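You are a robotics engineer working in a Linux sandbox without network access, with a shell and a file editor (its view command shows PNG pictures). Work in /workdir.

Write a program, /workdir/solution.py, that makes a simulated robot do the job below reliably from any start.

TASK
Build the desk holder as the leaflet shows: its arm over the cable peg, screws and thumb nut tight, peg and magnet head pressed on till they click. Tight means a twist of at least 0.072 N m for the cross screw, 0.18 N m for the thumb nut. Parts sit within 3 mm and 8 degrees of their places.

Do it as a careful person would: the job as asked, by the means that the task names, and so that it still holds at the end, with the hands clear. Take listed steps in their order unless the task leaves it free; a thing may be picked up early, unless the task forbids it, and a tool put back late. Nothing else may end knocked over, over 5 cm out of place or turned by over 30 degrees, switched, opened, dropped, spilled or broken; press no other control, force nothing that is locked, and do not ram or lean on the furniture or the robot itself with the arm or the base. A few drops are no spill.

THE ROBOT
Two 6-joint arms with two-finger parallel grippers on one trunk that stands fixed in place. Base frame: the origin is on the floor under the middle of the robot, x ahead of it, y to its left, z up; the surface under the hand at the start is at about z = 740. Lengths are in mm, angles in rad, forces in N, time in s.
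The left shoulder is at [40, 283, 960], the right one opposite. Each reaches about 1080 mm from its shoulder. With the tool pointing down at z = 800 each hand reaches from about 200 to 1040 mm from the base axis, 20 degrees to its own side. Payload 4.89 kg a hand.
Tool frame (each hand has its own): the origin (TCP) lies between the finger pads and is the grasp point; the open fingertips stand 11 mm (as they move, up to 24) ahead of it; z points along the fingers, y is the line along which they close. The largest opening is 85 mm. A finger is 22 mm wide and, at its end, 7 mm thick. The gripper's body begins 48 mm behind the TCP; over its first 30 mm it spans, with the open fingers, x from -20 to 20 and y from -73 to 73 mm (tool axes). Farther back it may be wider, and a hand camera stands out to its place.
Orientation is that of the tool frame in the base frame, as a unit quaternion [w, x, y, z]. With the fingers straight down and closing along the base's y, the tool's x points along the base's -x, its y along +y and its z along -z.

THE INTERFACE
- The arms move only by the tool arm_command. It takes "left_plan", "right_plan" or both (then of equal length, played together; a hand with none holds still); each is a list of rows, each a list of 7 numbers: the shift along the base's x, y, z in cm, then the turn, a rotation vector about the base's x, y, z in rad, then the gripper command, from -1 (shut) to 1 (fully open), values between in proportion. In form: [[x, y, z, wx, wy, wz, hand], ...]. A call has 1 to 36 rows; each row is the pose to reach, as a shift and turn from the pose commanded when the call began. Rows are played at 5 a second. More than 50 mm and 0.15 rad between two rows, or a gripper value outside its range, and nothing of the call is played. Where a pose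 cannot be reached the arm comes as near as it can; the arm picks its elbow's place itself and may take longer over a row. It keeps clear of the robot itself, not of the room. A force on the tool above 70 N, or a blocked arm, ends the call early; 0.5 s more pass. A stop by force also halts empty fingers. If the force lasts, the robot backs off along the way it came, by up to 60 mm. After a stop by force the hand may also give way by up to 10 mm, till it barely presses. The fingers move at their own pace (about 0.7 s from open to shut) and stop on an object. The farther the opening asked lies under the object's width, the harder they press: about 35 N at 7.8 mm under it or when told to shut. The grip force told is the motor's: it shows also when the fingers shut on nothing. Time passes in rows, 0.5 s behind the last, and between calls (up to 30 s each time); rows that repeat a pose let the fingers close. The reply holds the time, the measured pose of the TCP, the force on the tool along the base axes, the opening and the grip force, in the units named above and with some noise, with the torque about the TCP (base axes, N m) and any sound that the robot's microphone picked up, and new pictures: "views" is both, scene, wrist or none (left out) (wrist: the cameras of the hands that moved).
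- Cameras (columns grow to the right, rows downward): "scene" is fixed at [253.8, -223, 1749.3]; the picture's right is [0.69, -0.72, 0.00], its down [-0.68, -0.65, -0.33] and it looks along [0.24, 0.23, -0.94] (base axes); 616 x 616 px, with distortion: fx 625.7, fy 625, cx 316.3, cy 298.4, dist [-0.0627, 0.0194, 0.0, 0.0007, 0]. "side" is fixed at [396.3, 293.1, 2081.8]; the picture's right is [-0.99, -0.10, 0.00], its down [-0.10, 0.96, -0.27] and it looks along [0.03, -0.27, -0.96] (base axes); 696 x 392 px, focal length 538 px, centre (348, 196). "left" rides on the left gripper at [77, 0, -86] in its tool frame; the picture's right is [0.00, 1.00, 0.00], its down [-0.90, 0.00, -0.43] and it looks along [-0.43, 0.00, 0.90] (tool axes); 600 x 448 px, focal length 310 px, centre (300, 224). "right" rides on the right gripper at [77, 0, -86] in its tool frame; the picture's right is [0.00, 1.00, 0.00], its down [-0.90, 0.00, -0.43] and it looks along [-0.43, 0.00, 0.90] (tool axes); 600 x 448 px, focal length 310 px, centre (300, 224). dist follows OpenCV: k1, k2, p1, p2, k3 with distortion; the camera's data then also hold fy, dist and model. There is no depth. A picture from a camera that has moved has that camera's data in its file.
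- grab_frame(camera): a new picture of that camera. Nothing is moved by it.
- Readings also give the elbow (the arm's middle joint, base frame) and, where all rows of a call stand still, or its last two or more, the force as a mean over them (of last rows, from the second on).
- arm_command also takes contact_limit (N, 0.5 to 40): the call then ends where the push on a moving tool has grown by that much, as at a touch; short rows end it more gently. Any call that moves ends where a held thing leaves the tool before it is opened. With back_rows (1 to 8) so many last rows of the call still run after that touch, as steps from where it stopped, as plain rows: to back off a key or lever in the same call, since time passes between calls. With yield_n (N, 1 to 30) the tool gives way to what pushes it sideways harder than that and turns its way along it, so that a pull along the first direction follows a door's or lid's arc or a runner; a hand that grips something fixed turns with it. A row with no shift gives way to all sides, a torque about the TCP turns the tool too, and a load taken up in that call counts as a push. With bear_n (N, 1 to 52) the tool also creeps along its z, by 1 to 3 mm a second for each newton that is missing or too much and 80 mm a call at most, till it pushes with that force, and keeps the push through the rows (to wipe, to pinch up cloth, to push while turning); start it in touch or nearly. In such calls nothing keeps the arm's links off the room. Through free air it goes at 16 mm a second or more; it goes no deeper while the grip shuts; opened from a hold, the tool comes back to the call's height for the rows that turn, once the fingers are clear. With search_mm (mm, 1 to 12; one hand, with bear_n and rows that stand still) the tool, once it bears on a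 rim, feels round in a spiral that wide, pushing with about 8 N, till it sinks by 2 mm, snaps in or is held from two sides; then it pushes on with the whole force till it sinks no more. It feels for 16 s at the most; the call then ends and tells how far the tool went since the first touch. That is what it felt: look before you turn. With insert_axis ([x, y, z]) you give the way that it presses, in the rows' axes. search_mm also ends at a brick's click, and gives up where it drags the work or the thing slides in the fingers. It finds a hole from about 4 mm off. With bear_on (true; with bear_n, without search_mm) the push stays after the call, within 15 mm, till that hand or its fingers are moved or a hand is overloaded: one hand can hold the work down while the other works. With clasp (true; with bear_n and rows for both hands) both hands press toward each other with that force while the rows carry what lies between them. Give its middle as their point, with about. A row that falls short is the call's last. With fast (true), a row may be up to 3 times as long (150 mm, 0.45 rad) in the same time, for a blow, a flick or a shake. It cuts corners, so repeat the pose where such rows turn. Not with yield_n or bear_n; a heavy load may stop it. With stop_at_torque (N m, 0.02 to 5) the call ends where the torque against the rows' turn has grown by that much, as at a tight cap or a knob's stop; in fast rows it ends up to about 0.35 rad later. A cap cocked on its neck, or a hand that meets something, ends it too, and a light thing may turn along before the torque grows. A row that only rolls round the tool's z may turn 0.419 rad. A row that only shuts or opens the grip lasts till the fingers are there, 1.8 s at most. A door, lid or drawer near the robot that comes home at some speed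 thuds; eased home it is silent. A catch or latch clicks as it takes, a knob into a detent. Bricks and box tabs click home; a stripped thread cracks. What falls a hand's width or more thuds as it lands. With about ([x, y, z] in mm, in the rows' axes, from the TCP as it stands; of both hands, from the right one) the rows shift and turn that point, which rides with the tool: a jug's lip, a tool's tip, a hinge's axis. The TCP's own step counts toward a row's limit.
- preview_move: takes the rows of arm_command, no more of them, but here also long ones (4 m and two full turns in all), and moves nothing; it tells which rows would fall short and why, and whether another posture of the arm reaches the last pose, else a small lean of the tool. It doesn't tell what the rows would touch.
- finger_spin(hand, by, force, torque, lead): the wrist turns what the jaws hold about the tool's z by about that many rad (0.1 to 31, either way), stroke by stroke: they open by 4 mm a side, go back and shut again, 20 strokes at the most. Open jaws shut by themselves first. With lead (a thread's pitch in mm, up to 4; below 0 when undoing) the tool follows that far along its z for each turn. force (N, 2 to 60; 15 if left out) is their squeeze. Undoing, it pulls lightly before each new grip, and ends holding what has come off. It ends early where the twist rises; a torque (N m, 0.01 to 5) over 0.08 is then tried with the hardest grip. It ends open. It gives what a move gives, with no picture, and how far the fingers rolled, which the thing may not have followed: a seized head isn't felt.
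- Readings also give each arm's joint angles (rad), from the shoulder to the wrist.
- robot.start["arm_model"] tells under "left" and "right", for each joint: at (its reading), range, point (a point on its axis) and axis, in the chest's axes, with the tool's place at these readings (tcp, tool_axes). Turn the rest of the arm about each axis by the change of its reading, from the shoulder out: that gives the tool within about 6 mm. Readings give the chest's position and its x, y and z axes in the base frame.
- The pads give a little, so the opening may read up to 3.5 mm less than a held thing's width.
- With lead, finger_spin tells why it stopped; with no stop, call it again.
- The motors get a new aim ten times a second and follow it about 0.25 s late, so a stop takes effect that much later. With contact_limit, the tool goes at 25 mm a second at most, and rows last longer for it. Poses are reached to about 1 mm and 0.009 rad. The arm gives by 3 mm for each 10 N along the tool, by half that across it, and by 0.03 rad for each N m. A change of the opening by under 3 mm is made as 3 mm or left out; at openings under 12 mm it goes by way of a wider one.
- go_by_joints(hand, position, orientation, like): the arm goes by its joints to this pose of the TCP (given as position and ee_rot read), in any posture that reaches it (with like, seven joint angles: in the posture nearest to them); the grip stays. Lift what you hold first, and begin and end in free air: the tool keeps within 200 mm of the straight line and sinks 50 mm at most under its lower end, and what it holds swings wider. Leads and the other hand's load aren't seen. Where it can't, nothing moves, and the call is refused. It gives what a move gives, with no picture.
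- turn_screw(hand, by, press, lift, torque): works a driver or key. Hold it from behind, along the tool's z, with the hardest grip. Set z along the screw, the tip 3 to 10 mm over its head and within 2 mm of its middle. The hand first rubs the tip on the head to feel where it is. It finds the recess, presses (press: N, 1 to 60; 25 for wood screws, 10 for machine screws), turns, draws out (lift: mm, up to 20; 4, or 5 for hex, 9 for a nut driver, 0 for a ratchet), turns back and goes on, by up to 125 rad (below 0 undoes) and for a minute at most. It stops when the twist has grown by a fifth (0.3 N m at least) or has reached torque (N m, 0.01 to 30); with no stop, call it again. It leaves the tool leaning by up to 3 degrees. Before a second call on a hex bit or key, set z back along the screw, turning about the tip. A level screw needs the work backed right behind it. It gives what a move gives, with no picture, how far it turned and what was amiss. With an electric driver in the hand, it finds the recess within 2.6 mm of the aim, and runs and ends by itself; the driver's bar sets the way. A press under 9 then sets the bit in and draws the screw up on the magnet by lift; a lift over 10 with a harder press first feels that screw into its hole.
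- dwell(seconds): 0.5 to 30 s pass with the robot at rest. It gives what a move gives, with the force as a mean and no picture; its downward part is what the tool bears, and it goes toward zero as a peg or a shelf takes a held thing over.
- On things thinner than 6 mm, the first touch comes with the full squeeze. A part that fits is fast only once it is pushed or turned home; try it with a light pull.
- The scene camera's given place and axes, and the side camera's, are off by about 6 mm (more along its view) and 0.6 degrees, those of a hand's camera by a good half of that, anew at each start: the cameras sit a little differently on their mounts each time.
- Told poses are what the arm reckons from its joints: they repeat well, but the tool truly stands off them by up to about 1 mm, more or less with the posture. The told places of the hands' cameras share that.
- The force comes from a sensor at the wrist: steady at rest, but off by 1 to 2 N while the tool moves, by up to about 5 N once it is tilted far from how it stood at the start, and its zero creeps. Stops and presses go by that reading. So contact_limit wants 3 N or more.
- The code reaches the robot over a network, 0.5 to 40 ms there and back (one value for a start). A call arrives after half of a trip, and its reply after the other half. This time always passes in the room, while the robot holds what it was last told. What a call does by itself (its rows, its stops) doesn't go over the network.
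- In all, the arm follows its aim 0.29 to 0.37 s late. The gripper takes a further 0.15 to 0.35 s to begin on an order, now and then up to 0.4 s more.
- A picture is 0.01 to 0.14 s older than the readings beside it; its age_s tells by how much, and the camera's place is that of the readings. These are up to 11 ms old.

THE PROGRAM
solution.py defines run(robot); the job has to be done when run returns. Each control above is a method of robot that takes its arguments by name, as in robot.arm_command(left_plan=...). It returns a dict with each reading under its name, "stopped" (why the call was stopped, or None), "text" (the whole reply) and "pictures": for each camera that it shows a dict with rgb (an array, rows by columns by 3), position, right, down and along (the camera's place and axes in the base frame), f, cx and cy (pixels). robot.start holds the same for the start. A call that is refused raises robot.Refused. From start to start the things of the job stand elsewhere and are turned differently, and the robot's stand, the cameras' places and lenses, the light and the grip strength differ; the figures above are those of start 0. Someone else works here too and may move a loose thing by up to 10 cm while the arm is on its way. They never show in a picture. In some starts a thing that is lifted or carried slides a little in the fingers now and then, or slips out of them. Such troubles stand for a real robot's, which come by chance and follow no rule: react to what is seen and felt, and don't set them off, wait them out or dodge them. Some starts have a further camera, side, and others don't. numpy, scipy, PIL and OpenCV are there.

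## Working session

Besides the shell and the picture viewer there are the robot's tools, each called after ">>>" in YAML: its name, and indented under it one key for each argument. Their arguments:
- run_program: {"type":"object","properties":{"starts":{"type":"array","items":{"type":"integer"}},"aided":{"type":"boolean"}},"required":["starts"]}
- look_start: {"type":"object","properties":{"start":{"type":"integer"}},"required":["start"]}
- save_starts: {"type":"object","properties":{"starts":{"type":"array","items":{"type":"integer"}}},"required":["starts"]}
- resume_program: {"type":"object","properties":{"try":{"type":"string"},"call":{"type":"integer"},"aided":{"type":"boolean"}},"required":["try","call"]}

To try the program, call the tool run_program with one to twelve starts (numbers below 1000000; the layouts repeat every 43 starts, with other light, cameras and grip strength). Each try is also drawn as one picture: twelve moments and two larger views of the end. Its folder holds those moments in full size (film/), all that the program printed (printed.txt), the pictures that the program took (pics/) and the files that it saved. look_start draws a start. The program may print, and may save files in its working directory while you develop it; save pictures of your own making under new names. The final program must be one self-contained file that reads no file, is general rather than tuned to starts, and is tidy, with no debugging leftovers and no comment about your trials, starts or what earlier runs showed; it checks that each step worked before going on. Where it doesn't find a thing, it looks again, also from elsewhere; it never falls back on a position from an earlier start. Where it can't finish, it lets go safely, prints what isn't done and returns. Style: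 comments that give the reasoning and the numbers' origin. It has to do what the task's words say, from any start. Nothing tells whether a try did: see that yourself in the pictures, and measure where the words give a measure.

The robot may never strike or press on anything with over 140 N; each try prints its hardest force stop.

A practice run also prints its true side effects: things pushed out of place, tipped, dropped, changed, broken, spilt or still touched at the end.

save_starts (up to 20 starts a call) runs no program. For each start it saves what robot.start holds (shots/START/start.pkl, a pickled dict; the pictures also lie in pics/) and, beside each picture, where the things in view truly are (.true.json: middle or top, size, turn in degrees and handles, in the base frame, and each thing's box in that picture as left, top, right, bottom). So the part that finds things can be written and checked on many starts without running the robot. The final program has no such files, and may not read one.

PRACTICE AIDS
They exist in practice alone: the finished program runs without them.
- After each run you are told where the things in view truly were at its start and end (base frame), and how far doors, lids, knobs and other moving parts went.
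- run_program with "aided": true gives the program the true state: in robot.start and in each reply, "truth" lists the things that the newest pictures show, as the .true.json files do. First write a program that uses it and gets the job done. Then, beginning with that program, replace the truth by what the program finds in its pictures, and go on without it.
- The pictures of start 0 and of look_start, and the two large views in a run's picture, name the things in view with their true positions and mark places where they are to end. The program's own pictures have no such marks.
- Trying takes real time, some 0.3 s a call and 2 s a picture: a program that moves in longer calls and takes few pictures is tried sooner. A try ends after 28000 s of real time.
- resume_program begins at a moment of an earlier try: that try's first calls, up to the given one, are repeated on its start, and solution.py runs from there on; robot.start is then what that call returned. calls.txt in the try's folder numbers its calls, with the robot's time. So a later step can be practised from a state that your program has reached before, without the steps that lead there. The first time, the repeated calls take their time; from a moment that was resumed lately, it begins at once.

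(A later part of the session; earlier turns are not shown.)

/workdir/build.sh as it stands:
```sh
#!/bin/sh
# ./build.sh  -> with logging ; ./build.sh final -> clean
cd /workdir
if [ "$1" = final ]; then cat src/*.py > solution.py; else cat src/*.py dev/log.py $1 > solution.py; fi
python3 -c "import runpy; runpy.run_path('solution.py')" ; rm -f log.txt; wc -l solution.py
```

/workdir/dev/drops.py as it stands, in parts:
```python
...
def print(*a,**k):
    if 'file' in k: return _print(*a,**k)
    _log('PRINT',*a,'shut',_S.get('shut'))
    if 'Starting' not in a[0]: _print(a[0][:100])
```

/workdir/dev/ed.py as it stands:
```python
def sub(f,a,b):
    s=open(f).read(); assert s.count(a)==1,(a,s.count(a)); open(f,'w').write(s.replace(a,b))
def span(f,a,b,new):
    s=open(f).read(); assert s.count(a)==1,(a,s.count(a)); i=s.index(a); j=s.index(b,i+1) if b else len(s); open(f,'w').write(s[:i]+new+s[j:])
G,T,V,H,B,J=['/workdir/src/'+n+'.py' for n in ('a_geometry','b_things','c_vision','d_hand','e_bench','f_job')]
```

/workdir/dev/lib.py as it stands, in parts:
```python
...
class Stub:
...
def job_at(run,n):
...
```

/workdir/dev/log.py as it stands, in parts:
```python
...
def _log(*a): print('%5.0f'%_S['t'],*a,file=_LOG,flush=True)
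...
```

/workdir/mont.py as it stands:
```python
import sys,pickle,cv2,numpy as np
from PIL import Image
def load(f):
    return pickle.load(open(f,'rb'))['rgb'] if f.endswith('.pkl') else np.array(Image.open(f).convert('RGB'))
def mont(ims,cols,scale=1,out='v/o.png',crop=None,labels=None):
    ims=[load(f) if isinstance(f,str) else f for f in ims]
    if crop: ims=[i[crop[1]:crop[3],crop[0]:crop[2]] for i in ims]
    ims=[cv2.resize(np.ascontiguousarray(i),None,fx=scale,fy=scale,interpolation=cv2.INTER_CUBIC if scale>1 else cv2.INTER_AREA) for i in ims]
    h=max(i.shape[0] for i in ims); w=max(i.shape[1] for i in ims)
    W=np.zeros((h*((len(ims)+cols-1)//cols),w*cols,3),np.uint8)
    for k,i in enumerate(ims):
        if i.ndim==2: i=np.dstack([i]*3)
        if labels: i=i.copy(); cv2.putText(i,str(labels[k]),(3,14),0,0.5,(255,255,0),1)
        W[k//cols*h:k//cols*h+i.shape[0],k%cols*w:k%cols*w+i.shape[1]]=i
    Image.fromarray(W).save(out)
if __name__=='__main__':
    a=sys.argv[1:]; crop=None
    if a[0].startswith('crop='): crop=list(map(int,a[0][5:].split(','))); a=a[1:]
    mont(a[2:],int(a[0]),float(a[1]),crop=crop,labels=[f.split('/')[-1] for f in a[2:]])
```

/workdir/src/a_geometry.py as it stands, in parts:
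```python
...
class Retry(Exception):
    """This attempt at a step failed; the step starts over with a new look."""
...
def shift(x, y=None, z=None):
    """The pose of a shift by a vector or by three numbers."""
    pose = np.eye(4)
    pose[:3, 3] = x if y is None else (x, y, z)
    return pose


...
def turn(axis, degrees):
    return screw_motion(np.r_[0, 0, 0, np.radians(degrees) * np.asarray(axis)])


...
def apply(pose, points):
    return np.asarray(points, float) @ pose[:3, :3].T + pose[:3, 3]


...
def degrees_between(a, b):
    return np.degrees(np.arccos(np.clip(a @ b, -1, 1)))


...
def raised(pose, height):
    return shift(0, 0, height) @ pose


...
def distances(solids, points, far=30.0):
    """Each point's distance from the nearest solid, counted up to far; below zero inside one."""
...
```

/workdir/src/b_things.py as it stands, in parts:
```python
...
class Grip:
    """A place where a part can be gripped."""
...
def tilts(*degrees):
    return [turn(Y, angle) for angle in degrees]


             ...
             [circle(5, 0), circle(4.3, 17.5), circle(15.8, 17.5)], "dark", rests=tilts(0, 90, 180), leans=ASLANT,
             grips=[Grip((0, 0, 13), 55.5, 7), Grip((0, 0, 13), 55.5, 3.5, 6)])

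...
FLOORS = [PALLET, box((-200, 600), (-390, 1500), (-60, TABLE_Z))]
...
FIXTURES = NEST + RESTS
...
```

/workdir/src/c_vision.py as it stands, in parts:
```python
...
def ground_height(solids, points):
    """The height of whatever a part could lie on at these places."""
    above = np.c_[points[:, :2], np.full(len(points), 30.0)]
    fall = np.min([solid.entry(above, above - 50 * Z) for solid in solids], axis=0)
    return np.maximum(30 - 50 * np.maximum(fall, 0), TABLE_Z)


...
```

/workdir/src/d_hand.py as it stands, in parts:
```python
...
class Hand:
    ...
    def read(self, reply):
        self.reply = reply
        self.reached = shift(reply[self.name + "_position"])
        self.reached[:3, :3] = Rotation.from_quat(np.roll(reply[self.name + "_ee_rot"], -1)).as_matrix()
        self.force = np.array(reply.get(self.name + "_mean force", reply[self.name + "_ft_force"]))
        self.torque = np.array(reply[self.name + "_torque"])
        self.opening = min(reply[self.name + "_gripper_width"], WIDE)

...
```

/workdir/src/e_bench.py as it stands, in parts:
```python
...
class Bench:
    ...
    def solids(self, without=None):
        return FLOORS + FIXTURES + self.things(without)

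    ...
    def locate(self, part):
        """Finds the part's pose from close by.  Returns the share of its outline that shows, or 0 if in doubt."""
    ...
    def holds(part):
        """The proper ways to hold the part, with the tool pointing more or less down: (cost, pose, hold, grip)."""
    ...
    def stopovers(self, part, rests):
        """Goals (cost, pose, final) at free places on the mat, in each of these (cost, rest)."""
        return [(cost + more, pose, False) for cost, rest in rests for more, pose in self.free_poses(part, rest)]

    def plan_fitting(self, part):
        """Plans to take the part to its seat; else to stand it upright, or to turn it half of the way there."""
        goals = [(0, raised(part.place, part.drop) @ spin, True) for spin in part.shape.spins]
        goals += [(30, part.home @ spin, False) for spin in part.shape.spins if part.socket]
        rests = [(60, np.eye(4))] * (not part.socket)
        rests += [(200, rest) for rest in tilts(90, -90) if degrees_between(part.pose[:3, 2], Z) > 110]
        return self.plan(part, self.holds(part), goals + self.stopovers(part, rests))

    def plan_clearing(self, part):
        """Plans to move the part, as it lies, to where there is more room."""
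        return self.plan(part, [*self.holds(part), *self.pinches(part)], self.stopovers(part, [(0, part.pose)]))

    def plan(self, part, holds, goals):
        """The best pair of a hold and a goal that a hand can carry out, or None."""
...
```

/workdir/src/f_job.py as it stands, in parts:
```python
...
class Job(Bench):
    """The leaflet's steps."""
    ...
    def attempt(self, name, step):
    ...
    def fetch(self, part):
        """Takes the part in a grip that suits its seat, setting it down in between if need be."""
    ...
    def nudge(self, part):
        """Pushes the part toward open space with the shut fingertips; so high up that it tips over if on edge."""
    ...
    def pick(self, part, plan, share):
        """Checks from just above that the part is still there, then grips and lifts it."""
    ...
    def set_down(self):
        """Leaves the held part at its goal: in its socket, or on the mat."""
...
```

>>> run_program:
  starts: [56,58,59,60,61,62,63,64,65,66,67,68]
  aided: true

```text
start 56: the program ran to its end; ended at 1536 s after 723 calls; force stops 0; side effects: none; picture: runs/036_start56/film.png
truly, at the start (base frame, mm): flanged column middle [459.0, 184.0, 815.0], turned 8.0 degrees; foot cover middle [392.0, 302.0, 759.0], turned -143.0 degrees; holder arm middle [610.0, -10.0, 773.0], turned -90.0 degrees; nylon washer middle [495.0, -10.0, 762.0], turned -90.0 degrees; cross screw middle [515.0, 290.0, 771.0], turned -90.0 degrees; cross screw middle [515.0, 240.0, 771.0], turned -90.0 degrees; thumb nut middle [674.0, -146.0, 759.0], turned 65.0 degrees; magnet head middle [444.0, -175.0, 761.0], turned -178.0 degrees; cable peg middle [663.0, 159.0, 764.0], turned -25.0 degrees; cross screwdriver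 middle [553.0, 378.0, 854.0], turned 81.0 degrees; green-sealed box middle [648.0, 585.0, 807.0], turned -90.0 degrees; red-sealed box middle [706.0, 583.0, 807.0], turned -90.0 degrees; blue-sealed box middle [764.0, 585.0, 807.0], turned -90.0 degrees; orange-sealed box middle [822.0, 583.0, 807.0], turned -90.0 degrees; ribbed foam stand middle [735.0, 585.0, 757.0], turned -90.0 degrees; weighted base middle [575.0, 120.0, 758.0], turned -90.0 degrees
truly, at the end (base frame, mm): flanged column middle [599.0, 119.0, 824.0], turned -90.0 degrees; foot cover middle [599.0, 120.0, 768.0], turned -90.0 degrees; holder arm middle [574.0, 120.0, 879.0], turned -91.0 degrees; nylon washer middle [600.0, 119.0, 878.0], turned -91.0 degrees; thumb nut middle [599.0, 119.0, 887.0], turned 41.0 degrees; magnet head middle [548.0, 120.0, 892.0], turned -152.0 degrees; cable peg middle [547.0, 120.0, 766.0], turned -19.0 degrees; green-sealed box middle [648.0, 585.0, 807.0], turned -90.0 degrees; cross screwdriver middle [557.0, 378.0, 854.0], turned 118.0 degrees; red-sealed box middle [706.0, 583.0, 807.0], turned -90.0 degrees; blue-sealed box middle [764.0, 585.0, 807.0], turned -90.0 degrees
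Starting over with pressing in the cable peg: stopped in row 10 (left hand): the held thing left the tool; the
The desk holder is built.

start 58: the program ran to its end; ended at 1478 s after 643 calls; force stops 0; side effects: none; picture: runs/036_start58/film.png
truly, at the start (base frame, mm): flanged column middle [644.0, 43.0, 815.0], turned -108.0 degrees; foot cover middle [441.0, 116.0, 759.0], turned 100.0 degrees; holder arm middle [610.0, -210.0, 773.0], turned -90.0 degrees; nylon washer middle [495.0, -210.0, 762.0], turned -90.0 degrees; cross screw middle [515.0, 90.0, 771.0], turned -90.0 degrees; cross screw middle [515.0, 40.0, 771.0], turned -90.0 degrees; thumb nut middle [393.0, -221.0, 759.0], turned 2.0 degrees; magnet head middle [564.0, -348.0, 761.0], turned -86.0 degrees; cable peg middle [656.0, -252.0, 764.0], turned -105.0 degrees; cross screwdriver middle [553.0, 178.0, 854.0], turned 81.0 degrees; weighted base middle [575.0, -80.0, 758.0], turned -90.0 degrees; desk holder pallet middle [535.0, -80.0, 781.0], turned -90.0 degrees; green-sealed box middle [648.0, 385.0, 807.0], turned -90.0 degrees; red-sealed box middle [706.0, 383.0, 807.0], turned -90.0 degrees; desk holder leaflet middle [844.0, -77.0, 873.0], turned -88.0 degrees; blue-sealed box middle [764.0, 385.0, 807.0], turned -90.0 degrees
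truly, at the end (base frame, mm): flanged column middle [600.0, -80.0, 824.0], turned -90.0 degrees; foot cover middle [600.0, -80.0, 768.0], turned 90.0 degrees; holder arm middle [574.0, -80.0, 879.0], turned -90.0 degrees; nylon washer middle [600.0, -81.0, 878.0], turned -95.0 degrees; thumb nut middle [600.0, -80.0, 887.0], turned -15.0 degrees; magnet head middle [548.0, -80.0, 892.0], turned -86.0 degrees; cable peg middle [547.0, -80.0, 766.0], turned -105.0 degrees; green-sealed box middle [648.0, 385.0, 807.0], turned -90.0 degrees
truly, parts that move: export carton back bottom flap turns from 90 (shut) to 0 (open) degrees: 0 at the start, 0 to 0 on the way, 0 at the end; export carton right bottom flap turns from 90 (shut) to 0 (open) degrees: -0 at the start, -0 to -0 on the way, -0 at the end; export carton front bottom flap turns from 90 (shut) to 0 (open) degrees: 0 at the start, 0 to 0 on the way, 0 at the end
The desk holder is built.

start 59: the program ran to its end; ended at 1505 s after 655 calls; force stops 0; side effects: none; picture: runs/036_start59/film.png
truly, at the start (base frame, mm): flanged column middle [474.0, 117.0, 815.0], turned -64.0 degrees; foot cover middle [568.0, 165.0, 759.0], turned 88.0 degrees; holder arm middle [510.0, -160.0, 773.0], turned -90.0 degrees; nylon washer middle [395.0, -160.0, 762.0], turned -90.0 degrees; cross screw middle [415.0, 90.0, 771.0], turned -90.0 degrees; thumb nut middle [325.0, 43.0, 759.0], turned 47.0 degrees; magnet head middle [344.0, -336.0, 761.0], turned 147.0 degrees; cable peg middle [433.0, -239.0, 764.0], turned 125.0 degrees; blue-sealed box middle [664.0, 435.0, 807.0], turned -90.0 degrees; red-sealed box middle [606.0, 433.0, 807.0], turned -90.0 degrees; orange-sealed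 box middle [722.0, 433.0, 807.0], turned -90.0 degrees; cross screwdriver middle [453.0, 228.0, 854.0], turned 81.0 degrees; green-sealed box middle [548.0, 435.0, 807.0], turned -90.0 degrees; ribbed foam stand middle [635.0, 435.0, 757.0], turned -90.0 degrees; weighted base middle [475.0, -30.0, 758.0], turned -90.0 degrees; desk holder pallet middle [435.0, -30.0, 781.0], turned -90.0 degrees
truly, at the end (base frame, mm): flanged column middle [500.0, -30.0, 824.0], turned -89.0 degrees; foot cover middle [500.0, -30.0, 768.0], turned 91.0 degrees; holder arm middle [475.0, -30.0, 879.0], turned -90.0 degrees; nylon washer middle [500.0, -30.0, 878.0], turned -72.0 degrees; thumb nut middle [500.0, -30.0, 887.0], turned 1.0 degrees; magnet head middle [448.0, -30.0, 892.0], turned 162.0 degrees; cable peg middle [447.0, -30.0, 766.0], turned 156.0 degrees; export carton back bottom flap middle [546.0, 685.0, 751.0], turned to 0.0 degrees (shut 90.0, open 0.0); green-sealed box middle [548.0, 435.0, 807.0], turned -90.0 degrees; red-sealed box middle [606.0, 433.0, 807.0], turned -90.0 degrees; export carton back wall middle [660.0, 685.0, 751.0], turned to 178.0 degrees (shut 90.0, open 0.0); blue-sealed box middle [664.0, 435.0, 807.0], turned -90.0 degrees; export carton front bottom flap middle [546.0, 835.0, 742.0], turned to 0.0 degrees (shut 90.0, open 0.0); export carton left bottom flap middle [550.0, 865.0, 748.0], turned to 0.0 degrees (shut 90.0, open 0.0)
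truly, parts that move: export carton back bottom flap turns from 90 (shut) to 0 (open) degrees: 0 at the start, 0 to 0 on the way, 0 at the end; export carton right bottom flap turns from 90 (shut) to 0 (open) degrees: -0 at the start, -0 to -0 on the way, -0 at the end; export carton back wall turns from 90 (shut) to 0 (open) degrees: 178 at the start, 178 to 178 on the way, 178 at the end; export carton right wall turns from 90 (shut) to 0 (open) degrees: 2 at the start, 2 to 2 on the way, 2 at the end; export carton front bottom flap turns from 90 (shut) to 0 (open) degrees: 0 at the start, 0 to 0 on the way, 0 at the end; export carton left bottom flap turns from 90 (shut) to 0 (open) degrees: 0 at the start, 0 to 0 on the way, 0 at the end
The desk holder is built.

start 60: the program ran to its end; ended at 1398 s after 629 calls; force stops 0; side effects: none; picture: runs/036_start60/film.png
truly, at the start (base frame, mm): flanged column middle [616.0, 139.0, 815.0], turned -88.0 degrees; foot cover middle [379.0, 122.0, 759.0], turned -21.0 degrees; holder arm middle [560.0, -110.0, 773.0], turned -90.0 degrees; nylon washer middle [445.0, -110.0, 762.0], turned -90.0 degrees; cross screw middle [465.0, 190.0, 771.0], turned -90.0 degrees; cross screw middle [465.0, 140.0, 771.0], turned -90.0 degrees; thumb nut middle [379.0, 25.0, 759.0], turned -61.0 degrees; magnet head middle [460.0, -276.0, 761.0], turned 128.0 degrees; cable peg middle [396.0, 198.0, 764.0], turned 54.0 degrees; cross screwdriver middle [503.0, 278.0, 854.0], turned 81.0 degrees; green-sealed box middle [598.0, 485.0, 807.0], turned -90.0 degrees; red-sealed box middle [656.0, 483.0, 807.0], turned -90.0 degrees; blue-sealed box middle [714.0, 485.0, 807.0], turned -90.0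 degrees; ribbed foam stand middle [685.0, 485.0, 757.0], turned -90.0 degrees; orange-sealed box middle [772.0, 483.0, 807.0], turned -90.0 degrees; desk holder leaflet middle [779.0, -61.0, 873.0], turned -95.0 degrees
truly, at the end (base frame, mm): flanged column middle [550.0, 20.0, 824.0], turned -90.0 degrees; foot cover middle [550.0, 20.0, 768.0], turned 89.0 degrees; holder arm middle [524.0, 20.0, 879.0], turned -91.0 degrees; nylon washer middle [550.0, 20.0, 878.0], turned -90.0 degrees; cross screw middle [550.0, -9.0, 763.0], turned 12.0 degrees; cross screw middle [550.0, 49.0, 763.0], turned 111.0 degrees; thumb nut middle [550.0, 20.0, 887.0], turned -85.0 degrees; magnet head middle [498.0, 20.0, 892.0], turned 158.0 degrees; cable peg middle [497.0, 20.0, 767.0], turned 39.0 degrees; green-sealed box middle [598.0, 485.0, 807.0], turned -90.0 degrees; red-sealed box middle [656.0, 483.0, 807.0], turned -90.0 degrees; export carton back bottom flap middle [596.0, 735.0, 751.0], turned to 0.0 degrees (shut 90.0, open 0.0); export carton right bottom flap middle [600.0, 705.0, 744.0], turned to -0.0 degrees (shut 90.0, open 0.0); blue-sealed box middle [714.0, 485.0, 807.0], turned -90.0 degrees
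truly, parts that move: export carton back bottom flap turns from 90 (shut) to 0 (open) degrees: 0 at the start, 0 to 0 on the way, 0 at the end; export carton right bottom flap turns from 90 (shut) to 0 (open) degrees: -0 at the start, -0 to -0 on the way, -0 at the end
The desk holder is built.

start 61: the program ran to its end; ended at 1586 s after 723 calls; force stops 0; side effects: none; picture: runs/036_start61/film.png
truly, at the start (base frame, mm): flanged column middle [403.0, 68.0, 815.0], turned 92.0 degrees; foot cover middle [431.0, 213.0, 759.0], turned -105.0 degrees; holder arm middle [610.0, -110.0, 773.0], turned -90.0 degrees; nylon washer middle [495.0, -110.0, 762.0], turned -90.0 degrees; cross screw middle [515.0, 190.0, 771.0], turned -90.0 degrees; cross screw middle [515.0, 140.0, 771.0], turned -90.0 degrees; thumb nut middle [687.0, -85.0, 759.0], turned 134.0 degrees; magnet head middle [543.0, -296.0, 759.0], turned 47.0 degrees; cable peg middle [384.0, -136.0, 764.0], turned 39.0 degrees; cross screwdriver middle [553.0, 279.0, 854.0], turned 81.0 degrees; weighted base middle [575.0, 20.0, 758.0], turned -90.0 degrees; desk holder pallet middle [535.0, 20.0, 781.0], turned -90.0 degrees; green-sealed box middle [648.0, 485.0, 807.0], turned -90.0 degrees; desk holder leaflet middle [865.0, 11.0, 873.0], turned -95.0 degrees; red-sealed box middle [706.0, 483.0, 807.0], turned -90.0 degrees
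truly, at the end (base frame, mm): flanged column middle [600.0, 20.0, 824.0], turned 90.0 degrees; foot cover middle [600.0, 20.0, 768.0], turned -90.0 degrees; holder arm middle [575.0, 20.0, 879.0], turned -90.0 degrees; nylon washer middle [600.0, 19.0, 878.0], turned -90.0 degrees; thumb nut middle [600.0, 20.0, 887.0], turned 117.0 degrees; magnet head middle [548.0, 20.0, 892.0], turned 115.0 degrees; cable peg middle [547.0, 20.0, 766.0], turned 34.0 degrees; green-sealed box middle [648.0, 485.0, 807.0], turned -90.0 degrees; red-sealed box middle [706.0, 483.0, 807.0], turned -90.0 degrees
truly, parts that move: export carton back bottom flap turns from 90 (shut) to 0 (open) degrees: 0 at the start, 0 to 0 on the way, 0 at the end; export carton right bottom flap turns from 90 (shut) to 0 (open) degrees: -0 at the start, -0 to -0 on the way, -0 at the end
Starting over with tightening the screws: stopped in row 22 (left hand): the held thing left the tool; the com
The desk holder is built.

start 62: the program ran to its end; ended at 3013 s after 1492 calls; force stops 0; side effects: none; picture: runs/036_start62/film.png
truly, at the start (base frame, mm): flanged column middle [681.0, 244.0, 815.0], turned 46.0 degrees; foot cover middle [632.0, 139.0, 759.0], turned -164.0 degrees; holder arm middle [660.0, -110.0, 773.0], turned -90.0 degrees; nylon washer middle [545.0, -110.0, 762.0], turned -90.0 degrees; cross screw middle [565.0, 190.0, 771.0], turned -90.0 degrees; cross screw middle [565.0, 140.0, 771.0], turned -90.0 degrees; thumb nut middle [448.0, -219.0, 759.0], turned 95.0 degrees; magnet head middle [615.0, -210.0, 761.0], turned 18.0 degrees; cable peg middle [447.0, -22.0, 764.0], turned -117.0 degrees; cross screwdriver middle [603.0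, 278.0, 854.0], turned 81.0 degrees; weighted base middle [625.0, 20.0, 758.0], turned -90.0 degrees; desk holder pallet middle [585.0, 20.0, 781.0], turned -90.0 degrees; desk holder leaflet middle [910.0, -49.0, 873.0], turned -100.0 degrees; green-sealed box middle [698.0, 485.0, 807.0], turned -90.0 degrees
truly, at the end (base frame, mm): flanged column middle [650.0, 20.0, 824.0], turned 90.0 degrees; foot cover middle [650.0, 20.0, 768.0], turned -90.0 degrees; holder arm middle [624.0, 20.0, 879.0], turned -90.0 degrees; nylon washer middle [650.0, 20.0, 878.0], turned -90.0 degrees; thumb nut middle [650.0, 20.0, 887.0], turned 75.0 degrees; magnet head middle [542.0, -190.0, 761.0], turned -34.0 degrees; cable peg middle [597.0, 20.0, 766.0], turned -111.0 degrees; green-sealed box middle [698.0, 485.0, 807.0], turned -90.0 degrees
Starting over with setting the column in its pocket: stopped in row 15 (left hand): the force on the tool chan
Starting over with setting the column in its pocket: the column has shifted in the fingers
Starting over with tightening the screws: stopped in row 22 (left hand): the held thing left the tool; the com
Starting over with sliding the foot cover on: stopped in row 23 (left hand): the held thing left the tool; the
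Starting over with sliding the foot cover on: stopped in row 18 (left hand): the held thing left the tool; the
Starting over with pressing on the magnet head: stopped in row 8 (left hand): the held thing left the tool; th
Starting over with pressing on the magnet head: there is no way to grip the magnet head
Starting over with pressing on the magnet head: there is no way to grip the magnet head
Starting over with pressing on the magnet head: there is no way to grip the magnet head
Starting over with pressing on the magnet head: there is no way to grip the magnet head
Starting over with pressing on the magnet head: the magnet head is no longer where it was
Starting over with pressing on the magnet head: there is no way to grip the magnet head
Starting over with pressing on the magnet head: there is no way to grip the magnet head
Starting over with pressing on the magnet head: there is no way to grip the magnet head
Starting over with pressing on the magnet head: stopped in row 3 (left hand): the held thing left the tool; th
Starting over with pressing on the magnet head: there is no way to grip the magnet head
Starting over with pressing on the magnet head: there is no way to grip the magnet head
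Starting over with pressing on the magnet head: there is no way to grip the magnet head
Starting over with pressing on the magnet head: there is no way to grip the magnet head
Stopped at pressing on the magnet head: it failed each time.  Not done: pressing on the magnet head.

start 63: the program ran to its end; ended at 1530 s after 696 calls; force stops 0; side effects: none; picture: runs/036_start63/film.png
truly, at the start (base frame, mm): flanged column middle [385.0, 131.0, 815.0], turned -77.0 degrees; foot cover middle [369.0, 367.0, 759.0], turned -3.0 degrees; holder arm middle [560.0, -10.0, 773.0], turned -90.0 degrees; nylon washer middle [445.0, -10.0, 762.0], turned -90.0 degrees; cross screw middle [465.0, 290.0, 771.0], turned -90.0 degrees; cross screw middle [465.0, 240.0, 771.0], turned -90.0 degrees; thumb nut middle [377.0, -157.0, 759.0], turned -148.0 degrees; magnet head middle [522.0, -90.0, 761.0], turned 103.0 degrees; cable peg middle [567.0, 333.0, 764.0], turned 15.0 degrees; cross screwdriver middle [503.0, 378.0, 854.0], turned 81.0 degrees; green-sealed box middle [598.0, 585.0, 807.0], turned -90.0 degrees; red-sealed box middle [656.0, 583.0, 807.0], turned -90.0 degrees; desk holder leaflet middle [777.0, 78.0, 873.0], turned -91.0 degrees; weighted base middle [525.0, 120.0, 758.0], turned -90.0 degrees; desk holder pallet middle [485.0, 120.0, 781.0], turned -90.0 degrees; blue-sealed box middle [714.0, 585.0, 807.0], turned -90.0 degrees
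truly, at the end (base frame, mm): flanged column middle [550.0, 120.0, 824.0], turned -90.0 degrees; foot cover middle [550.0, 119.0, 768.0], turned -90.0 degrees; holder arm middle [525.0, 120.0, 879.0], turned -90.0 degrees; nylon washer middle [550.0, 120.0, 878.0], turned -93.0 degrees; thumb nut middle [550.0, 120.0, 887.0], turned -161.0 degrees; magnet head middle [498.0, 120.0, 892.0], turned 103.0 degrees; cable peg middle [497.0, 120.0, 766.0], turned 15.0 degrees; green-sealed box middle [598.0, 585.0, 807.0], turned -90.0 degrees; cross screwdriver middle [505.0, 380.0, 854.0], turned 95.0 degrees; red-sealed box middle [656.0, 583.0, 807.0], turned -90.0 degrees; blue-sealed box middle [714.0, 585.0, 807.0], turned -90.0 degrees; export carton right bottom flap middle [600.0, 805.0, 744.0], turned to -0.0 degrees (shut 90.0, open 0.0); ribbed foam stand middle [685.0, 585.0, 757.0], turned -90.0 degrees; export carton back bottom flap middle [596.0, 835.0, 751.0], turned to 0.0 degrees (shut 90.0, open 0.0)
truly, parts that move: export carton right bottom flap turns from 90 (shut) to 0 (open) degrees: -0 at the start, -0 to -0 on the way, -0 at the end; export carton back bottom flap turns from 90 (shut) to 0 (open) degrees: 0 at the start, 0 to 0 on the way, 0 at the end
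The desk holder is built.

start 64: the program ran to its end; ended at 1507 s after 668 calls; force stops 0; side effects: none; picture: runs/036_start64/film.png
truly, at the start (base frame, mm): flanged column middle [633.0, -70.0, 815.0], turned 95.0 degrees; foot cover middle [358.0, 89.0, 759.0], turned -4.0 degrees; holder arm middle [560.0, -160.0, 773.0], turned -90.0 degrees; nylon washer middle [445.0, -160.0, 762.0], turned -90.0 degrees; cross screw middle [465.0, 140.0, 771.0], turned -90.0 degrees; cross screw middle [465.0, 90.0, 771.0], turned -90.0 degrees; thumb nut middle [475.0, -350.0, 750.0], turned 161.0 degrees; magnet head middle [341.0, -239.0, 761.0], turned 65.0 degrees; cable peg middle [411.0, -12.0, 764.0], turned -3.0 degrees; cross screwdriver middle [503.0, 228.0, 854.0], turned 81.0 degrees; weighted base middle [525.0, -30.0, 758.0], turned -90.0 degrees; desk holder pallet middle [485.0, -30.0, 781.0], turned -90.0 degrees; desk holder leaflet middle [795.0, -92.0, 873.0], turned -90.0 degrees; green-sealed box middle [598.0, 435.0, 807.0], turned -90.0 degrees; red-sealed box middle [656.0, 433.0, 807.0], turned -90.0 degrees
truly, at the end (base frame, mm): flanged column middle [550.0, -30.0, 824.0], turned 90.0 degrees; foot cover middle [550.0, -30.0, 768.0], turned 90.0 degrees; holder arm middle [524.0, -30.0, 879.0], turned -91.0 degrees; nylon washer middle [550.0, -31.0, 878.0], turned -93.0 degrees; thumb nut middle [550.0, -30.0, 887.0], turned 177.0 degrees; magnet head middle [498.0, -29.0, 892.0], turned 70.0 degrees; cable peg middle [497.0, -30.0, 766.0], turned -3.0 degrees; green-sealed box middle [598.0, 435.0, 807.0], turned -90.0 degrees; red-sealed box middle [656.0, 433.0, 807.0], turned -90.0 degrees
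truly, parts that move: export carton back bottom flap turns from 90 (shut) to 0 (open) degrees: 0 at the start, 0 to 0 on the way, 0 at the end; export carton right bottom flap turns from 90 (shut) to 0 (open) degrees: -0 at the start, -0 to -0 on the way, -0 at the end
The desk holder is built.

start 65: the program ran to its end; ended at 1824 s after 959 calls; force stops 0; side effects: none; picture: runs/036_start65/film.png
truly, at the start (base frame, mm): flanged column middle [414.0, 334.0, 815.0], turned 83.0 degrees; foot cover middle [337.0, 328.0, 759.0], turned -131.0 degrees; holder arm middle [560.0, -10.0, 773.0], turned -90.0 degrees; nylon washer middle [445.0, -10.0, 762.0], turned -90.0 degrees; cross screw middle [465.0, 290.0, 771.0], turned -90.0 degrees; cross screw middle [465.0, 240.0, 771.0], turned -90.0 degrees; thumb nut middle [430.0, 107.0, 759.0], turned -12.0 degrees; magnet head middle [610.0, -128.0, 761.0], turned 132.0 degrees; cable peg middle [691.0, -56.0, 752.0], turned -40.0 degrees; cross screwdriver middle [503.0, 379.0, 854.0], turned 81.0 degrees; green-sealed box middle [598.0, 585.0, 807.0], turned -90.0 degrees; red-sealed box middle [656.0, 583.0, 807.0], turned -90.0 degrees; blue-sealed box middle [714.0, 585.0, 807.0], turned -90.0 degrees; weighted base middle [525.0, 120.0, 758.0], turned -90.0 degrees; orange-sealed box middle [772.0, 583.0, 807.0], turned -90.0 degrees; desk holder pallet middle [485.0, 120.0, 781.0], turned -90.0 degrees
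truly, at the end (base frame, mm): flanged column middle [550.0, 120.0, 824.0], turned 90.0 degrees; foot cover middle [550.0, 120.0, 768.0], turned 90.0 degrees; holder arm middle [525.0, 120.0, 879.0], turned -90.0 degrees; nylon washer middle [550.0, 120.0, 878.0], turned -66.0 degrees; thumb nut middle [550.0, 120.0, 887.0], turned -25.0 degrees; magnet head middle [498.0, 120.0, 892.0], turned 134.0 degrees; cable peg middle [497.0, 120.0, 766.0], turned 8.0 degrees; green-sealed box middle [598.0, 585.0, 807.0], turned -90.0 degrees; cross screwdriver middle [503.0, 379.0, 854.0], turned 64.0 degrees; red-sealed box middle [656.0, 583.0, 807.0], turned -90.0 degrees; blue-sealed box middle [714.0, 585.0, 807.0], turned -90.0 degrees; ribbed foam stand middle [685.0, 585.0, 757.0], turned -90.0 degrees; export carton right bottom flap middle [600.0, 805.0, 744.0], turned to -0.0 degrees (shut 90.0, open 0.0); export carton back bottom flap middle [596.0, 835.0, 751.0], turned to 0.0 degrees (shut 90.0, open 0.0)
truly, parts that move: export carton right bottom flap turns from 90 (shut) to 0 (open) degrees: -0 at the start, -0 to -0 on the way, -0 at the end; export carton back bottom flap turns from 90 (shut) to 0 (open) degrees: 0 at the start, 0 to 0 on the way, 0 at the end
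Starting over with pressing in the cable peg: stopped in row 21 (left hand): the held thing left the tool; the
Starting over with tightening the screws: the screwdriver slipped
Starting over with sliding the foot cover on: stopped in row 24 (left hand): the held thing left the tool; the
The desk holder is built.

start 66: the program ran to its end; ended at 1519 s after 651 calls; force stops 0; side effects: none; picture: runs/036_start66/film.png
truly, at the start (base frame, mm): flanged column middle [683.0, 182.0, 815.0], turned 106.0 degrees; foot cover middle [437.0, 209.0, 759.0], turned -141.0 degrees; holder arm middle [610.0, -160.0, 773.0], turned -90.0 degrees; nylon washer middle [495.0, -160.0, 762.0], turned -90.0 degrees; cross screw middle [515.0, 140.0, 771.0], turned -90.0 degrees; cross screw middle [515.0, 90.0, 771.0], turned -90.0 degrees; thumb nut middle [384.0, 42.0, 759.0], turned 173.0 degrees; magnet head middle [463.0, -36.0, 761.0], turned -143.0 degrees; cable peg middle [599.0, 184.0, 764.0], turned 91.0 degrees; green-sealed box middle [648.0, 435.0, 807.0], turned -90.0 degrees; cross screwdriver middle [553.0, 228.0, 854.0], turned 81.0 degrees; red-sealed box middle [706.0, 433.0, 807.0], turned -90.0 degrees; blue-sealed box middle [764.0, 435.0, 807.0], turned -90.0 degrees; ribbed foam stand middle [735.0, 435.0, 757.0], turned -90.0 degrees; orange-sealed box middle [822.0, 433.0, 807.0], turned -90.0 degrees; weighted base middle [575.0, -30.0, 758.0], turned -90.0 degrees
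truly, at the end (base frame, mm): flanged column middle [600.0, -30.0, 824.0], turned 90.0 degrees; foot cover middle [600.0, -29.0, 768.0], turned -90.0 degrees; holder arm middle [575.0, -30.0, 879.0], turned -91.0 degrees; nylon washer middle [600.0, -30.0, 878.0], turned -88.0 degrees; thumb nut middle [600.0, -30.0, 887.0], turned 128.0 degrees; magnet head middle [548.0, -29.0, 892.0], turned -144.0 degrees; cable peg middle [547.0, -30.0, 766.0], turned 86.0 degrees; export carton back bottom flap middle [646.0, 685.0, 751.0], turned to 0.0 degrees (shut 90.0, open 0.0); green-sealed box middle [648.0, 435.0, 807.0], turned -90.0 degrees
truly, parts that move: export carton back bottom flap turns from 90 (shut) to 0 (open) degrees: 0 at the start, 0 to 0 on the way, 0 at the end; export carton right bottom flap turns from 90 (shut) to 0 (open) degrees: -0 at the start, -0 to -0 on the way, -0 at the end
The desk holder is built.

start 67: the program ran to its end; ended at 1486 s after 654 calls; force stops 0; side effects: none; picture: runs/036_start67/film.png
truly, at the start (base frame, mm): flanged column middle [344.0, 117.0, 815.0], turned 48.0 degrees; foot cover middle [526.0, 254.0, 759.0], turned -111.0 degrees; holder arm middle [510.0, -60.0, 773.0], turned -90.0 degrees; nylon washer middle [395.0, -60.0, 762.0], turned -90.0 degrees; cross screw middle [415.0, 240.0, 771.0], turned -90.0 degrees; cross screw middle [415.0, 190.0, 771.0], turned -90.0 degrees; thumb nut middle [589.0, -97.0, 759.0], turned 100.0 degrees; magnet head middle [382.0, -137.0, 761.0], turned -70.0 degrees; cable peg middle [446.0, -90.0, 764.0], turned 160.0 degrees; cross screwdriver middle [453.0, 328.0, 854.0], turned 81.0 degrees; desk holder leaflet middle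 [768.0, 43.0, 873.0], turned -96.0 degrees; red-sealed box middle [606.0, 533.0, 807.0], turned -90.0 degrees; blue-sealed box middle [664.0, 535.0, 807.0], turned -90.0 degrees; green-sealed box middle [548.0, 535.0, 807.0], turned -90.0 degrees; orange-sealed box middle [722.0, 533.0, 807.0], turned -90.0 degrees; ribbed foam stand middle [635.0, 535.0, 757.0], turned -90.0 degrees
truly, at the end (base frame, mm): flanged column middle [500.0, 70.0, 824.0], turned 90.0 degrees; foot cover middle [501.0, 70.0, 768.0], turned 90.0 degrees; holder arm middle [475.0, 70.0, 879.0], turned -91.0 degrees; nylon washer middle [501.0, 70.0, 878.0], turned -92.0 degrees; thumb nut middle [500.0, 70.0, 887.0], turned 80.0 degrees; magnet head middle [449.0, 71.0, 892.0], turned -49.0 degrees; cable peg middle [447.0, 70.0, 766.0], turned 160.0 degrees; green-sealed box middle [548.0, 535.0, 807.0], turned -90.0 degrees; red-sealed box middle [606.0, 533.0, 807.0], turned -90.0 degrees; blue-sealed box middle [664.0, 535.0, 807.0], turned -90.0 degrees; cross screwdriver middle [456.0, 330.0, 854.0], turned 110.0 degrees; export carton right bottom flap middle [550.0, 755.0, 744.0], turned to -0.0 degrees (shut 90.0, open 0.0); export carton back bottom flap middle [546.0, 785.0, 751.0], turned to 0.0 degrees (shut 90.0, open 0.0); ribbed foam stand middle [635.0, 535.0, 757.0], turned -90.0 degrees; orange-sealed box middle [722.0, 533.0, 807.0], turned -90.0 degrees
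truly, parts that move: export carton right bottom flap turns from 90 (shut) to 0 (open) degrees: -0 at the start, -0 to -0 on the way, -0 at the end; export carton back bottom flap turns from 90 (shut) to 0 (open) degrees: 0 at the start, 0 to 0 on the way, 0 at the end
The desk holder is built.

start 68: the program ran to its end; ended at 2028 s after 1062 calls; force stops 0; side effects: none; picture: runs/036_start68/film.png
truly, at the start (base frame, mm): flanged column middle [529.0, 245.0, 815.0], turned -29.0 degrees; foot cover middle [350.0, 247.0, 759.0], turned 108.0 degrees; holder arm middle [510.0, -110.0, 773.0], turned -90.0 degrees; nylon washer middle [395.0, -110.0, 762.0], turned -90.0 degrees; cross screw middle [415.0, 190.0, 771.0], turned -90.0 degrees; cross screw middle [415.0, 140.0, 771.0], turned -90.0 degrees; thumb nut middle [607.0, -35.0, 753.0], turned -89.0 degrees; magnet head middle [581.0, -260.0, 761.0], turned 2.0 degrees; cable peg middle [382.0, 39.0, 764.0], turned -45.0 degrees; blue-sealed box middle [664.0, 485.0, 807.0], turned -90.0 degrees; red-sealed box middle [606.0, 483.0, 807.0], turned -90.0 degrees; orange-sealed box middle [722.0, 483.0, 807.0], turned -90.0 degrees; green-sealed box middle [548.0, 485.0, 807.0], turned -90.0 degrees; cross screwdriver middle [453.0, 278.0, 854.0], turned 81.0 degrees; ribbed foam stand middle [635.0, 485.0, 757.0], turned -90.0 degrees; weighted base middle [475.0, 20.0, 758.0], turned -90.0 degrees
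truly, at the end (base frame, mm): flanged column middle [500.0, 20.0, 824.0], turned -90.0 degrees; foot cover middle [500.0, 20.0, 768.0], turned 90.0 degrees; holder arm middle [475.0, 20.0, 879.0], turned -90.0 degrees; nylon washer middle [500.0, 20.0, 878.0], turned -90.0 degrees; thumb nut middle [500.0, 20.0, 887.0], turned -94.0 degrees; magnet head middle [448.0, 20.0, 892.0], turned 2.0 degrees; cable peg middle [447.0, 20.0, 766.0], turned -45.0 degrees; green-sealed box middle [548.0, 485.0, 807.0], turned -90.0 degrees; red-sealed box middle [606.0, 483.0, 807.0], turned -90.0 degrees; export carton back bottom flap middle [546.0, 735.0, 751.0], turned to 0.0 degrees (shut 90.0, open 0.0); export carton right bottom flap middle [550.0, 705.0, 744.0], turned to -0.0 degrees (shut 90.0, open 0.0); blue-sealed box middle [664.0, 485.0, 807.0], turned -90.0 degrees; export carton back wall middle [660.0, 735.0, 751.0], turned to 178.0 degrees (shut 90.0, open 0.0); ribbed foam stand middle [635.0, 485.0, 757.0], turned -90.0 degrees; cross screwdriver middle [460.0, 277.0, 854.0], turned -38.0 degrees; orange-sealed box middle [722.0, 483.0, 807.0], turned -90.0 degrees
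truly, parts that move: export carton back bottom flap turns from 90 (shut) to 0 (open) degrees: 0 at the start, 0 to 0 on the way, 0 at the end; export carton right bottom flap turns from 90 (shut) to 0 (open) degrees: -0 at the start, -0 to -0 on the way, -0 at the end; export carton right wall turns from 90 (shut) to 0 (open) degrees: 2 at the start, 2 to 2 on the way, 2 at the end; export carton back wall turns from 90 (shut) to 0 (open) degrees: 178 at the start, 178 to 178 on the way, 178 at the end
Starting over with setting the column in its pocket: the column has shifted in the fingers
Starting over with setting the first screw in: stopped in row 2 (right hand): the held thing left the tool; th
Starting over with tightening the screws: stopped in row 17 (right hand): the held thing left the tool; the co
Starting over with tightening the screws: the screwdriver slipped
Starting over with tightening the screws: stopped in row 5 (left hand): the held thing left the tool; the comm
Starting over with sliding the foot cover on: stopped in row 2 (right hand): the held thing left the tool; the
Starting over with setting the arm on: stopped in row 7 (right hand): the held thing left the tool; the comman
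The desk holder is built.
```

```bash
cd /workdir
./lg 036 62 "===== pressing on the magnet" 70 175 "track|candid|check_hold"
```

```text
 1746 ===== pressing on the magnet head #794 cpu 204
 1753 inspect [magnet head] -> mid(30.7 -230.1 8.8 t0.0 y11.7) s0.49 v109 true(30 -230 9 t0)
 1753 plan [magnet head] left pick[31 -230 26 lean 0 0 spin -33] put[12 -0 157 lean 0 0 spin -30] open69 grip[ 0  0 13]/7.0 w55.5 a0.0 final=1 v109
 1772 pick [magnet head] v110 (30.6 -229.8 0.0 t0.0 y-33.3) w55.6
 1779    #818 {cl: 9} p [606.1, -97.2, 885.4] F [-0.5, -1.1, -0.3] T -0.02 w 0.0 ['the held thing left the tool']
 1788 inspect [magnet head] v112 true(9 -187 9 t180)
 1800 inspect [magnet head] -> mid(9.4 -186.6 8.8 t180.0 y-180.0) s0.62 v114 true(9 -187 9 t180)
 1800 plan [magnet head] v114
 1800 plan [magnet head] left pick[9 -187 24 lean 0 0 spin -90] put[-20 -210 24 lean 0 0 spin -90] open69 grip[-0. -0.  9.]/5.0 w55.1 a-0.0 final=0 v114
 1835 pick [magnet head] v115 (9.5 -186.7 17.5 t180.0 y-180.0) w55.6
 1850 lower [] -> -0.14 
 1853 set_down [] 
 1860 inspect [magnet head] -> mid(-19.9 -210.2 8.8 t180.0 y-180.0) s0.59 v118 true(-20 -210 9 t180)
 1860 plan [magnet head] v118
 1899 inspect [magnet head] v120 true(-46 -211 9 t180)
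 1911 inspect [magnet head] -> mid(-45.7 -210.2 8.8 t180.0 y174.3) s0.52 v122 true(-46 -211 9 t180)
 1911 plan [magnet head] v122
 1911 plan [magnet head] left pick[-46 -210 24 lean 0 0 spin -30] put[-40 -210 24 lean 0 0 spin -30] open69 grip[-0. -0.  9.]/5.0 w55.2 a0.0 final=0 v122
 1945 pick [magnet head] v123 (-46.0 -210.2 17.5 t180.0 y174.3) w55.2
 1957 lower [] -> -0.21 
 1961 set_down [] 
 1968 inspect [magnet head] -> mid(-39.1 -209.6 8.8 t180.0 y174.2) s0.56 v126 true(-39 -210 9 t180)
 1968 plan [magnet head] v126
 2008 inspect [magnet head] -> mid(-55.6 -204.5 8.8 t180.0 y-179.6) s0.55 v128 true(-55 -205 9 t180)
 2008 plan [magnet head] v128
 2008 plan [magnet head] left pick[-56 -204 24 lean 0 0 spin 0] put[-40 -210 24 lean 0 0 spin 0] open69 grip[ 0. -0.  9.]/5.0 w55.1 a0.0 final=0 v128
 2040 pick [magnet head] v129 (-55.5 -204.1 17.5 t180.0 y-179.6) w55.9
 2054 lower [] -> -0.12 
 2057 set_down [] 
 2064 inspect [magnet head] -> mid(-40.0 -209.9 8.8 t180.0 y179.6) s0.55 v132 true(-40 -210 9 t180)
 2064 plan [magnet head] v132
 2103 inspect [magnet head] v134 true(-58 -211 9 t180)
 2116 inspect [magnet head] -> mid(-57.7 -210.1 8.8 t180.0 y-168.4) s0.57 v136 true(-58 -211 9 t180)
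 2116 plan [magnet head] v136
 2116 plan [magnet head] left pick[-58 -210 24 lean 0 0 spin -90] put[-40 -210 24 lean 0 0 spin -90] open69 grip[-0. -0.  9.]/5.0 w55.2 a0.0 final=0 v136
 2149 pick [magnet head] v137 (-57.4 -210.5 17.5 t180.0 y-168.4) w55.9
 2162 lower [] -> -0.29 
 2165 set_down [] 
 2172 inspect [magnet head] -> mid(-39.9 -210.5 8.8 t180.0 y-174.1) s0.52 v140 true(-40 -211 9 t180)
 2172 plan [magnet head] v140
 2211 inspect [magnet head] v142 true(-65 -210 9 t180)
 2220 inspect [magnet head] -> mid(-65.2 -210.1 8.8 t180.0 y179.4) s0.52 v144 true(-65 -210 9 t180)
 2220 plan [magnet head] v144
 2220 plan [magnet head] left pick[-65 -210 24 lean 0 0 spin -0] put[-60 -210 24 lean 0 0 spin -0] open69 grip[-0.  0.  9.]/5.0 w55.1 a0.0 final=0 v144
 2241 !! pick Retry the magnet head is no longer where it was v145 
 2248 inspect [magnet head] v147 true(-10 -168 9 t180)
 2256 inspect [magnet head] -> mid(-9.7 -167.7 8.8 t180.0 y179.8) s0.61 v149 true(-10 -168 9 t180)
 2256 plan [magnet head] v149
 2256 plan [magnet head] left pick[-10 -168 24 lean 0 0 spin 0] put[-20 -210 24 lean 0 0 spin 0] open69 grip[0. 0. 9.]/5.0 w55.1 a0.0 final=0 v149
 2292 pick [magnet head] v150 (-9.5 -168.1 17.5 t180.0 y179.8) w55.6
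 2307 lower [] -> -0.18 
 2311 set_down [] 
 2318 inspect [magnet head] -> mid(-20.1 -209.6 8.8 t180.0 y-179.7) s0.63 v153 true(-20 -210 9 t180)
 2318 plan [magnet head] v153
 2356 inspect [magnet head] v155 true(-38 -211 9 t180)
 2368 inspect [magnet head] -> mid(-37.7 -209.9 8.8 t180.0 y-178.7) s0.55 v157 true(-38 -211 9 t180)
 2368 plan [magnet head] v157
 2368 plan [magnet head] left pick[-38 -210 24 lean 0 0 spin -90] put[-20 -210 24 lean 0 0 spin -90] open69 grip[-0. -0.  9.]/5.0 w55.2 a-0.0 final=0 v157
 2402 pick [magnet head] v158 (-37.6 -210.2 17.5 t180.0 y-178.7) w55.6
 2415 lower [] -> -0.27 
 2418 set_down [] 
 2425 inspect [magnet head] -> mid(-19.7 -210.6 8.8 t180.0 y-178.8) s0.60 v161 true(-20 -211 9 t180)
 2425 plan [magnet head] v161
 2464 inspect [magnet head] v163 true(-45 -211 9 t180)
 2475 inspect [magnet head] -> mid(-45.1 -210.7 8.8 t180.0 y-174.2) s0.53 v165 true(-45 -211 9 t180)
 2475 plan [magnet head] v165
 2475 plan [magnet head] left pick[-45 -211 24 lean 0 0 spin -0] put[-40 -210 24 lean 0 0 spin -0] open69 grip[0. 0. 9.]/5.0 w55.4 a0.0 final=0 v165
 2508 pick [magnet head] v166 (-45.0 -210.9 17.5 t180.0 y-174.2) w55.2
 2520 lower [] -> -0.24 
 2523 set_down [] 
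```

```bash
cd /workdir && cat > dev/mc.py <<'E'
# mc.py SEED N [names]: every rest of every part at N random places; prints the chain of plans
exec(open('/workdir/dev/lib.py').read())
rng=np.random.default_rng(int(sys.argv[1])); N=int(sys.argv[2])
import re
RUNS=['runs/036_start%d'%s for s in (56,58,59,60,64,67)]
def gt(c,o,s): raise Retry('NUDGE%d'%len(c))
for name in sys.argv[3:] or ['cable peg','column','screwdriver','foot cover','arm','washer','thumb nut','magnet head']:
  shape=[q for q in Job(Stub()).parts if q.name==name][-1].shape
  for rest in shape.rests:
   res=[]
   for k in range(N):
    R=RUNS[rng.integers(len(RUNS))]
    views={m[1]:int(m[2]) for m in re.finditer(r'plan \[(.*?)\].* v(\d+)',open(R+'/log.txt').read())}
    j,v=job_at(R,views[name]); p=[q for q in j.parts if q.name==name][-1]; others=j.solids(p)
    while True:
        T=turn(Z,rng.uniform(0,360))@rest
        c=np.array([20+rng.normal()*80,rng.normal()*140,0])
        T=shift(c-apply(T,p.shape.middle)*(1,1,0))@T; T=raised(T,ground_height(FLOORS+FIXTURES[:2],c[None])[0]-apply(T,p.shape.skin)[:,2].min())
        if -190<c[0]<230 and abs(c[1])<360 and distances(others,apply(T,p.shape.skin)).min()>-.1: break
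    p.pose=T; t=time.time(); out=[]
    for n in range(5):
        if not (x:=j.plan_fitting(p) or not n and j.plan_clearing(p)): 
            j.go_to_one_of=gt; 
            try: j.nudge(p)
            except Retry as e: out.append(str(e)+'(%d,%d)'%tuple(apply(p.pose,p.shape.middle)[:2]))
            break
        out.append('P'*(int(x.grip.give!=3.5))+'%.0f>%.0f'%(degrees_between((x.pose@x.hold)[:3,2],-Z),degrees_between((x.goal@x.hold)[:3,2],-Z)))
        if x.final: break
        p.pose=x.goal
    else: out.append('LOOP')
    res.append(' '.join(out))
   print(name,'t%.0f:'%degrees_between(rest[:3,2],Z),' | '.join(res),flush=True)
E
cat > /tmp/e.py <<'E'
exec(open('/workdir/dev/ed.py').read())
sub(T,"Grip((0, 0, 13), 55.5, 3.5, 6)])","Grip((0, 0, 13), 55.5, 3.5, 6), Grip((0, 0, 10), 55.5, 2, 14)])")
E
python3 /tmp/e.py; (timeout 560 python3 dev/mc.py 1 5 "cable peg" column "thumb nut" washer > /tmp/o1 2>&1 &  timeout 560 python3 dev/mc.py 1 5 "magnet head" "foot cover" arm screwdriver > /tmp/o2 2>&1; wait); cat /tmp/o1 /tmp/o2
```

```text
cable peg t0: 0>0 | 0>0 | 0>0 | 0>0 | 0>0
cable peg t90: 25>65 0>0 | 56>35 0>0 | 38>55 0>0 | 35>55 | 35>55
cable peg t180: 25>65 45>45 | 45>45 45>45 | 45>45 35>55 0>0 | 55>35 35>55 0>0 | 45>45 NUDGE612(40,110)
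column t0: 0>0 | 0>0 | 0>0 | 0>0 | 6>6
column t92: 37>55 0>0 | 47>45 0>0 | 47>45 0>0 | 37>55 0>0 | 27>65 0>0
column t106: 53>55 0>0 | 1>1 41>65 0>0 | 61>45 0>0 | 44>65 0>0 | 51>55 0>0
thumb nut t0: 18>18 0>0 | 0>0 | 0>0 | 0>0 | 0>0
thumb nut t90: NUDGE6(27,-24) | 35>55 0>0 | 5>5 35>55 0>0 | 45>45 0>0 | 35>55 0>0
thumb nut t180: 55>35 35>55 0>0 | 55>35 35>55 0>0 | 55>35 45>45 0>0 | 25>65 35>55 0>0 | 55>35 45>45 0>0
washer t0: 0>0 | 0>0 | 0>0 | 0>0 | 0>0
magnet head t0: 0>0 | 0>0 | 0>0 | 0>0 | 0>0
magnet head t90: 55>35 0>0 | 55>35 0>0 | 38>55 0>0 | 47>45 0>0 | P0>0 45>55 6>6
magnet head t180: 35>55 45>45 0>0 | 55>35 45>45 6>6 | 45>45 55>35 0>0 | 45>45 55>35 0>0 | 35>55 35>55 0>0
foot cover t0: 18>18 | 25>25 | 18>18 | 25>25 | 18>18
foot cover t90: P0>0 NUDGE711(-100,49) | P0>0 NUDGE648(-100,170) | P0>0 NUDGE645(-120,230) | P0>0 NUDGE703(-100,30) | P20>20 NUDGE720(-19,-210)
foot cover t180: 45>45 55>35 | 35>55 55>35 | 45>45 35>55 18>18 | 25>65 55>35 | 35>55 35>55 18>18
arm t0: 0>0 | 0>0 | 0>0 | 0>0 | 0>0
arm t166: 41>35 65>25 | 51>25 35>55 0>0 | NUDGE35(79,297) | 51>25 65>25 | 51>25 25>65 0>0
arm t90: P20>20 45>45 0>0 | P0>0 35>55 0>0 | P0>0 35>55 0>0 | 25>65 0>0 | 25>65 0>0
arm t90: 25>65 0>0 | P0>0 25>65 0>0 | P20>20 25>65 0>0 | P0>0 35>55 0>0 | 25>65 0>0
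screwdriver t85: 40>45 0>0 | 20>65 0>0 | 40>45 0>0 | 30>55 0>0 | 60>25 0>0
```

```bash
cd /workdir && cat > /tmp/m.py <<'E'
_END=5; _N={}
_st3=Job.steps
def _turn(self,p,rests):
    s=self.locate(p); plan=self.plan(p,self.holds(p),self.stopovers(p,[(0,r) for r in rests]))
    if plan: self.pick(p,plan,s); self.set_down()
def _flip(self,p):
    self.attempt('turn',lambda:_turn(self,p,tilts(90) if p is self.arm else tilts(90,-90)))
    self.attempt('turn',lambda:_turn(self,p,tilts(166 if p is self.arm else 180)))
    _log('INJECT',p.name,'[]'); t0=_S['t']
    try: self.attempt('fetch '+p.name,lambda:self.fetch(p)); _log('CYCLE',p.name,'%.0f s'%(_S['t']-t0))
    except GiveUp as e: print('Stopped',p.name,e)
def _st4(self):
    s=_st3(self)
    return s[:1]+s[2:3]+[('flip',lambda p=p:_flip(self,p)) for p in (self.head,self.arm,self.nut,self.peg)]
Job.steps=_st4
E
./build.sh "dev/drops.py /tmp/m.py"
```

```text
2163 solution.py
```

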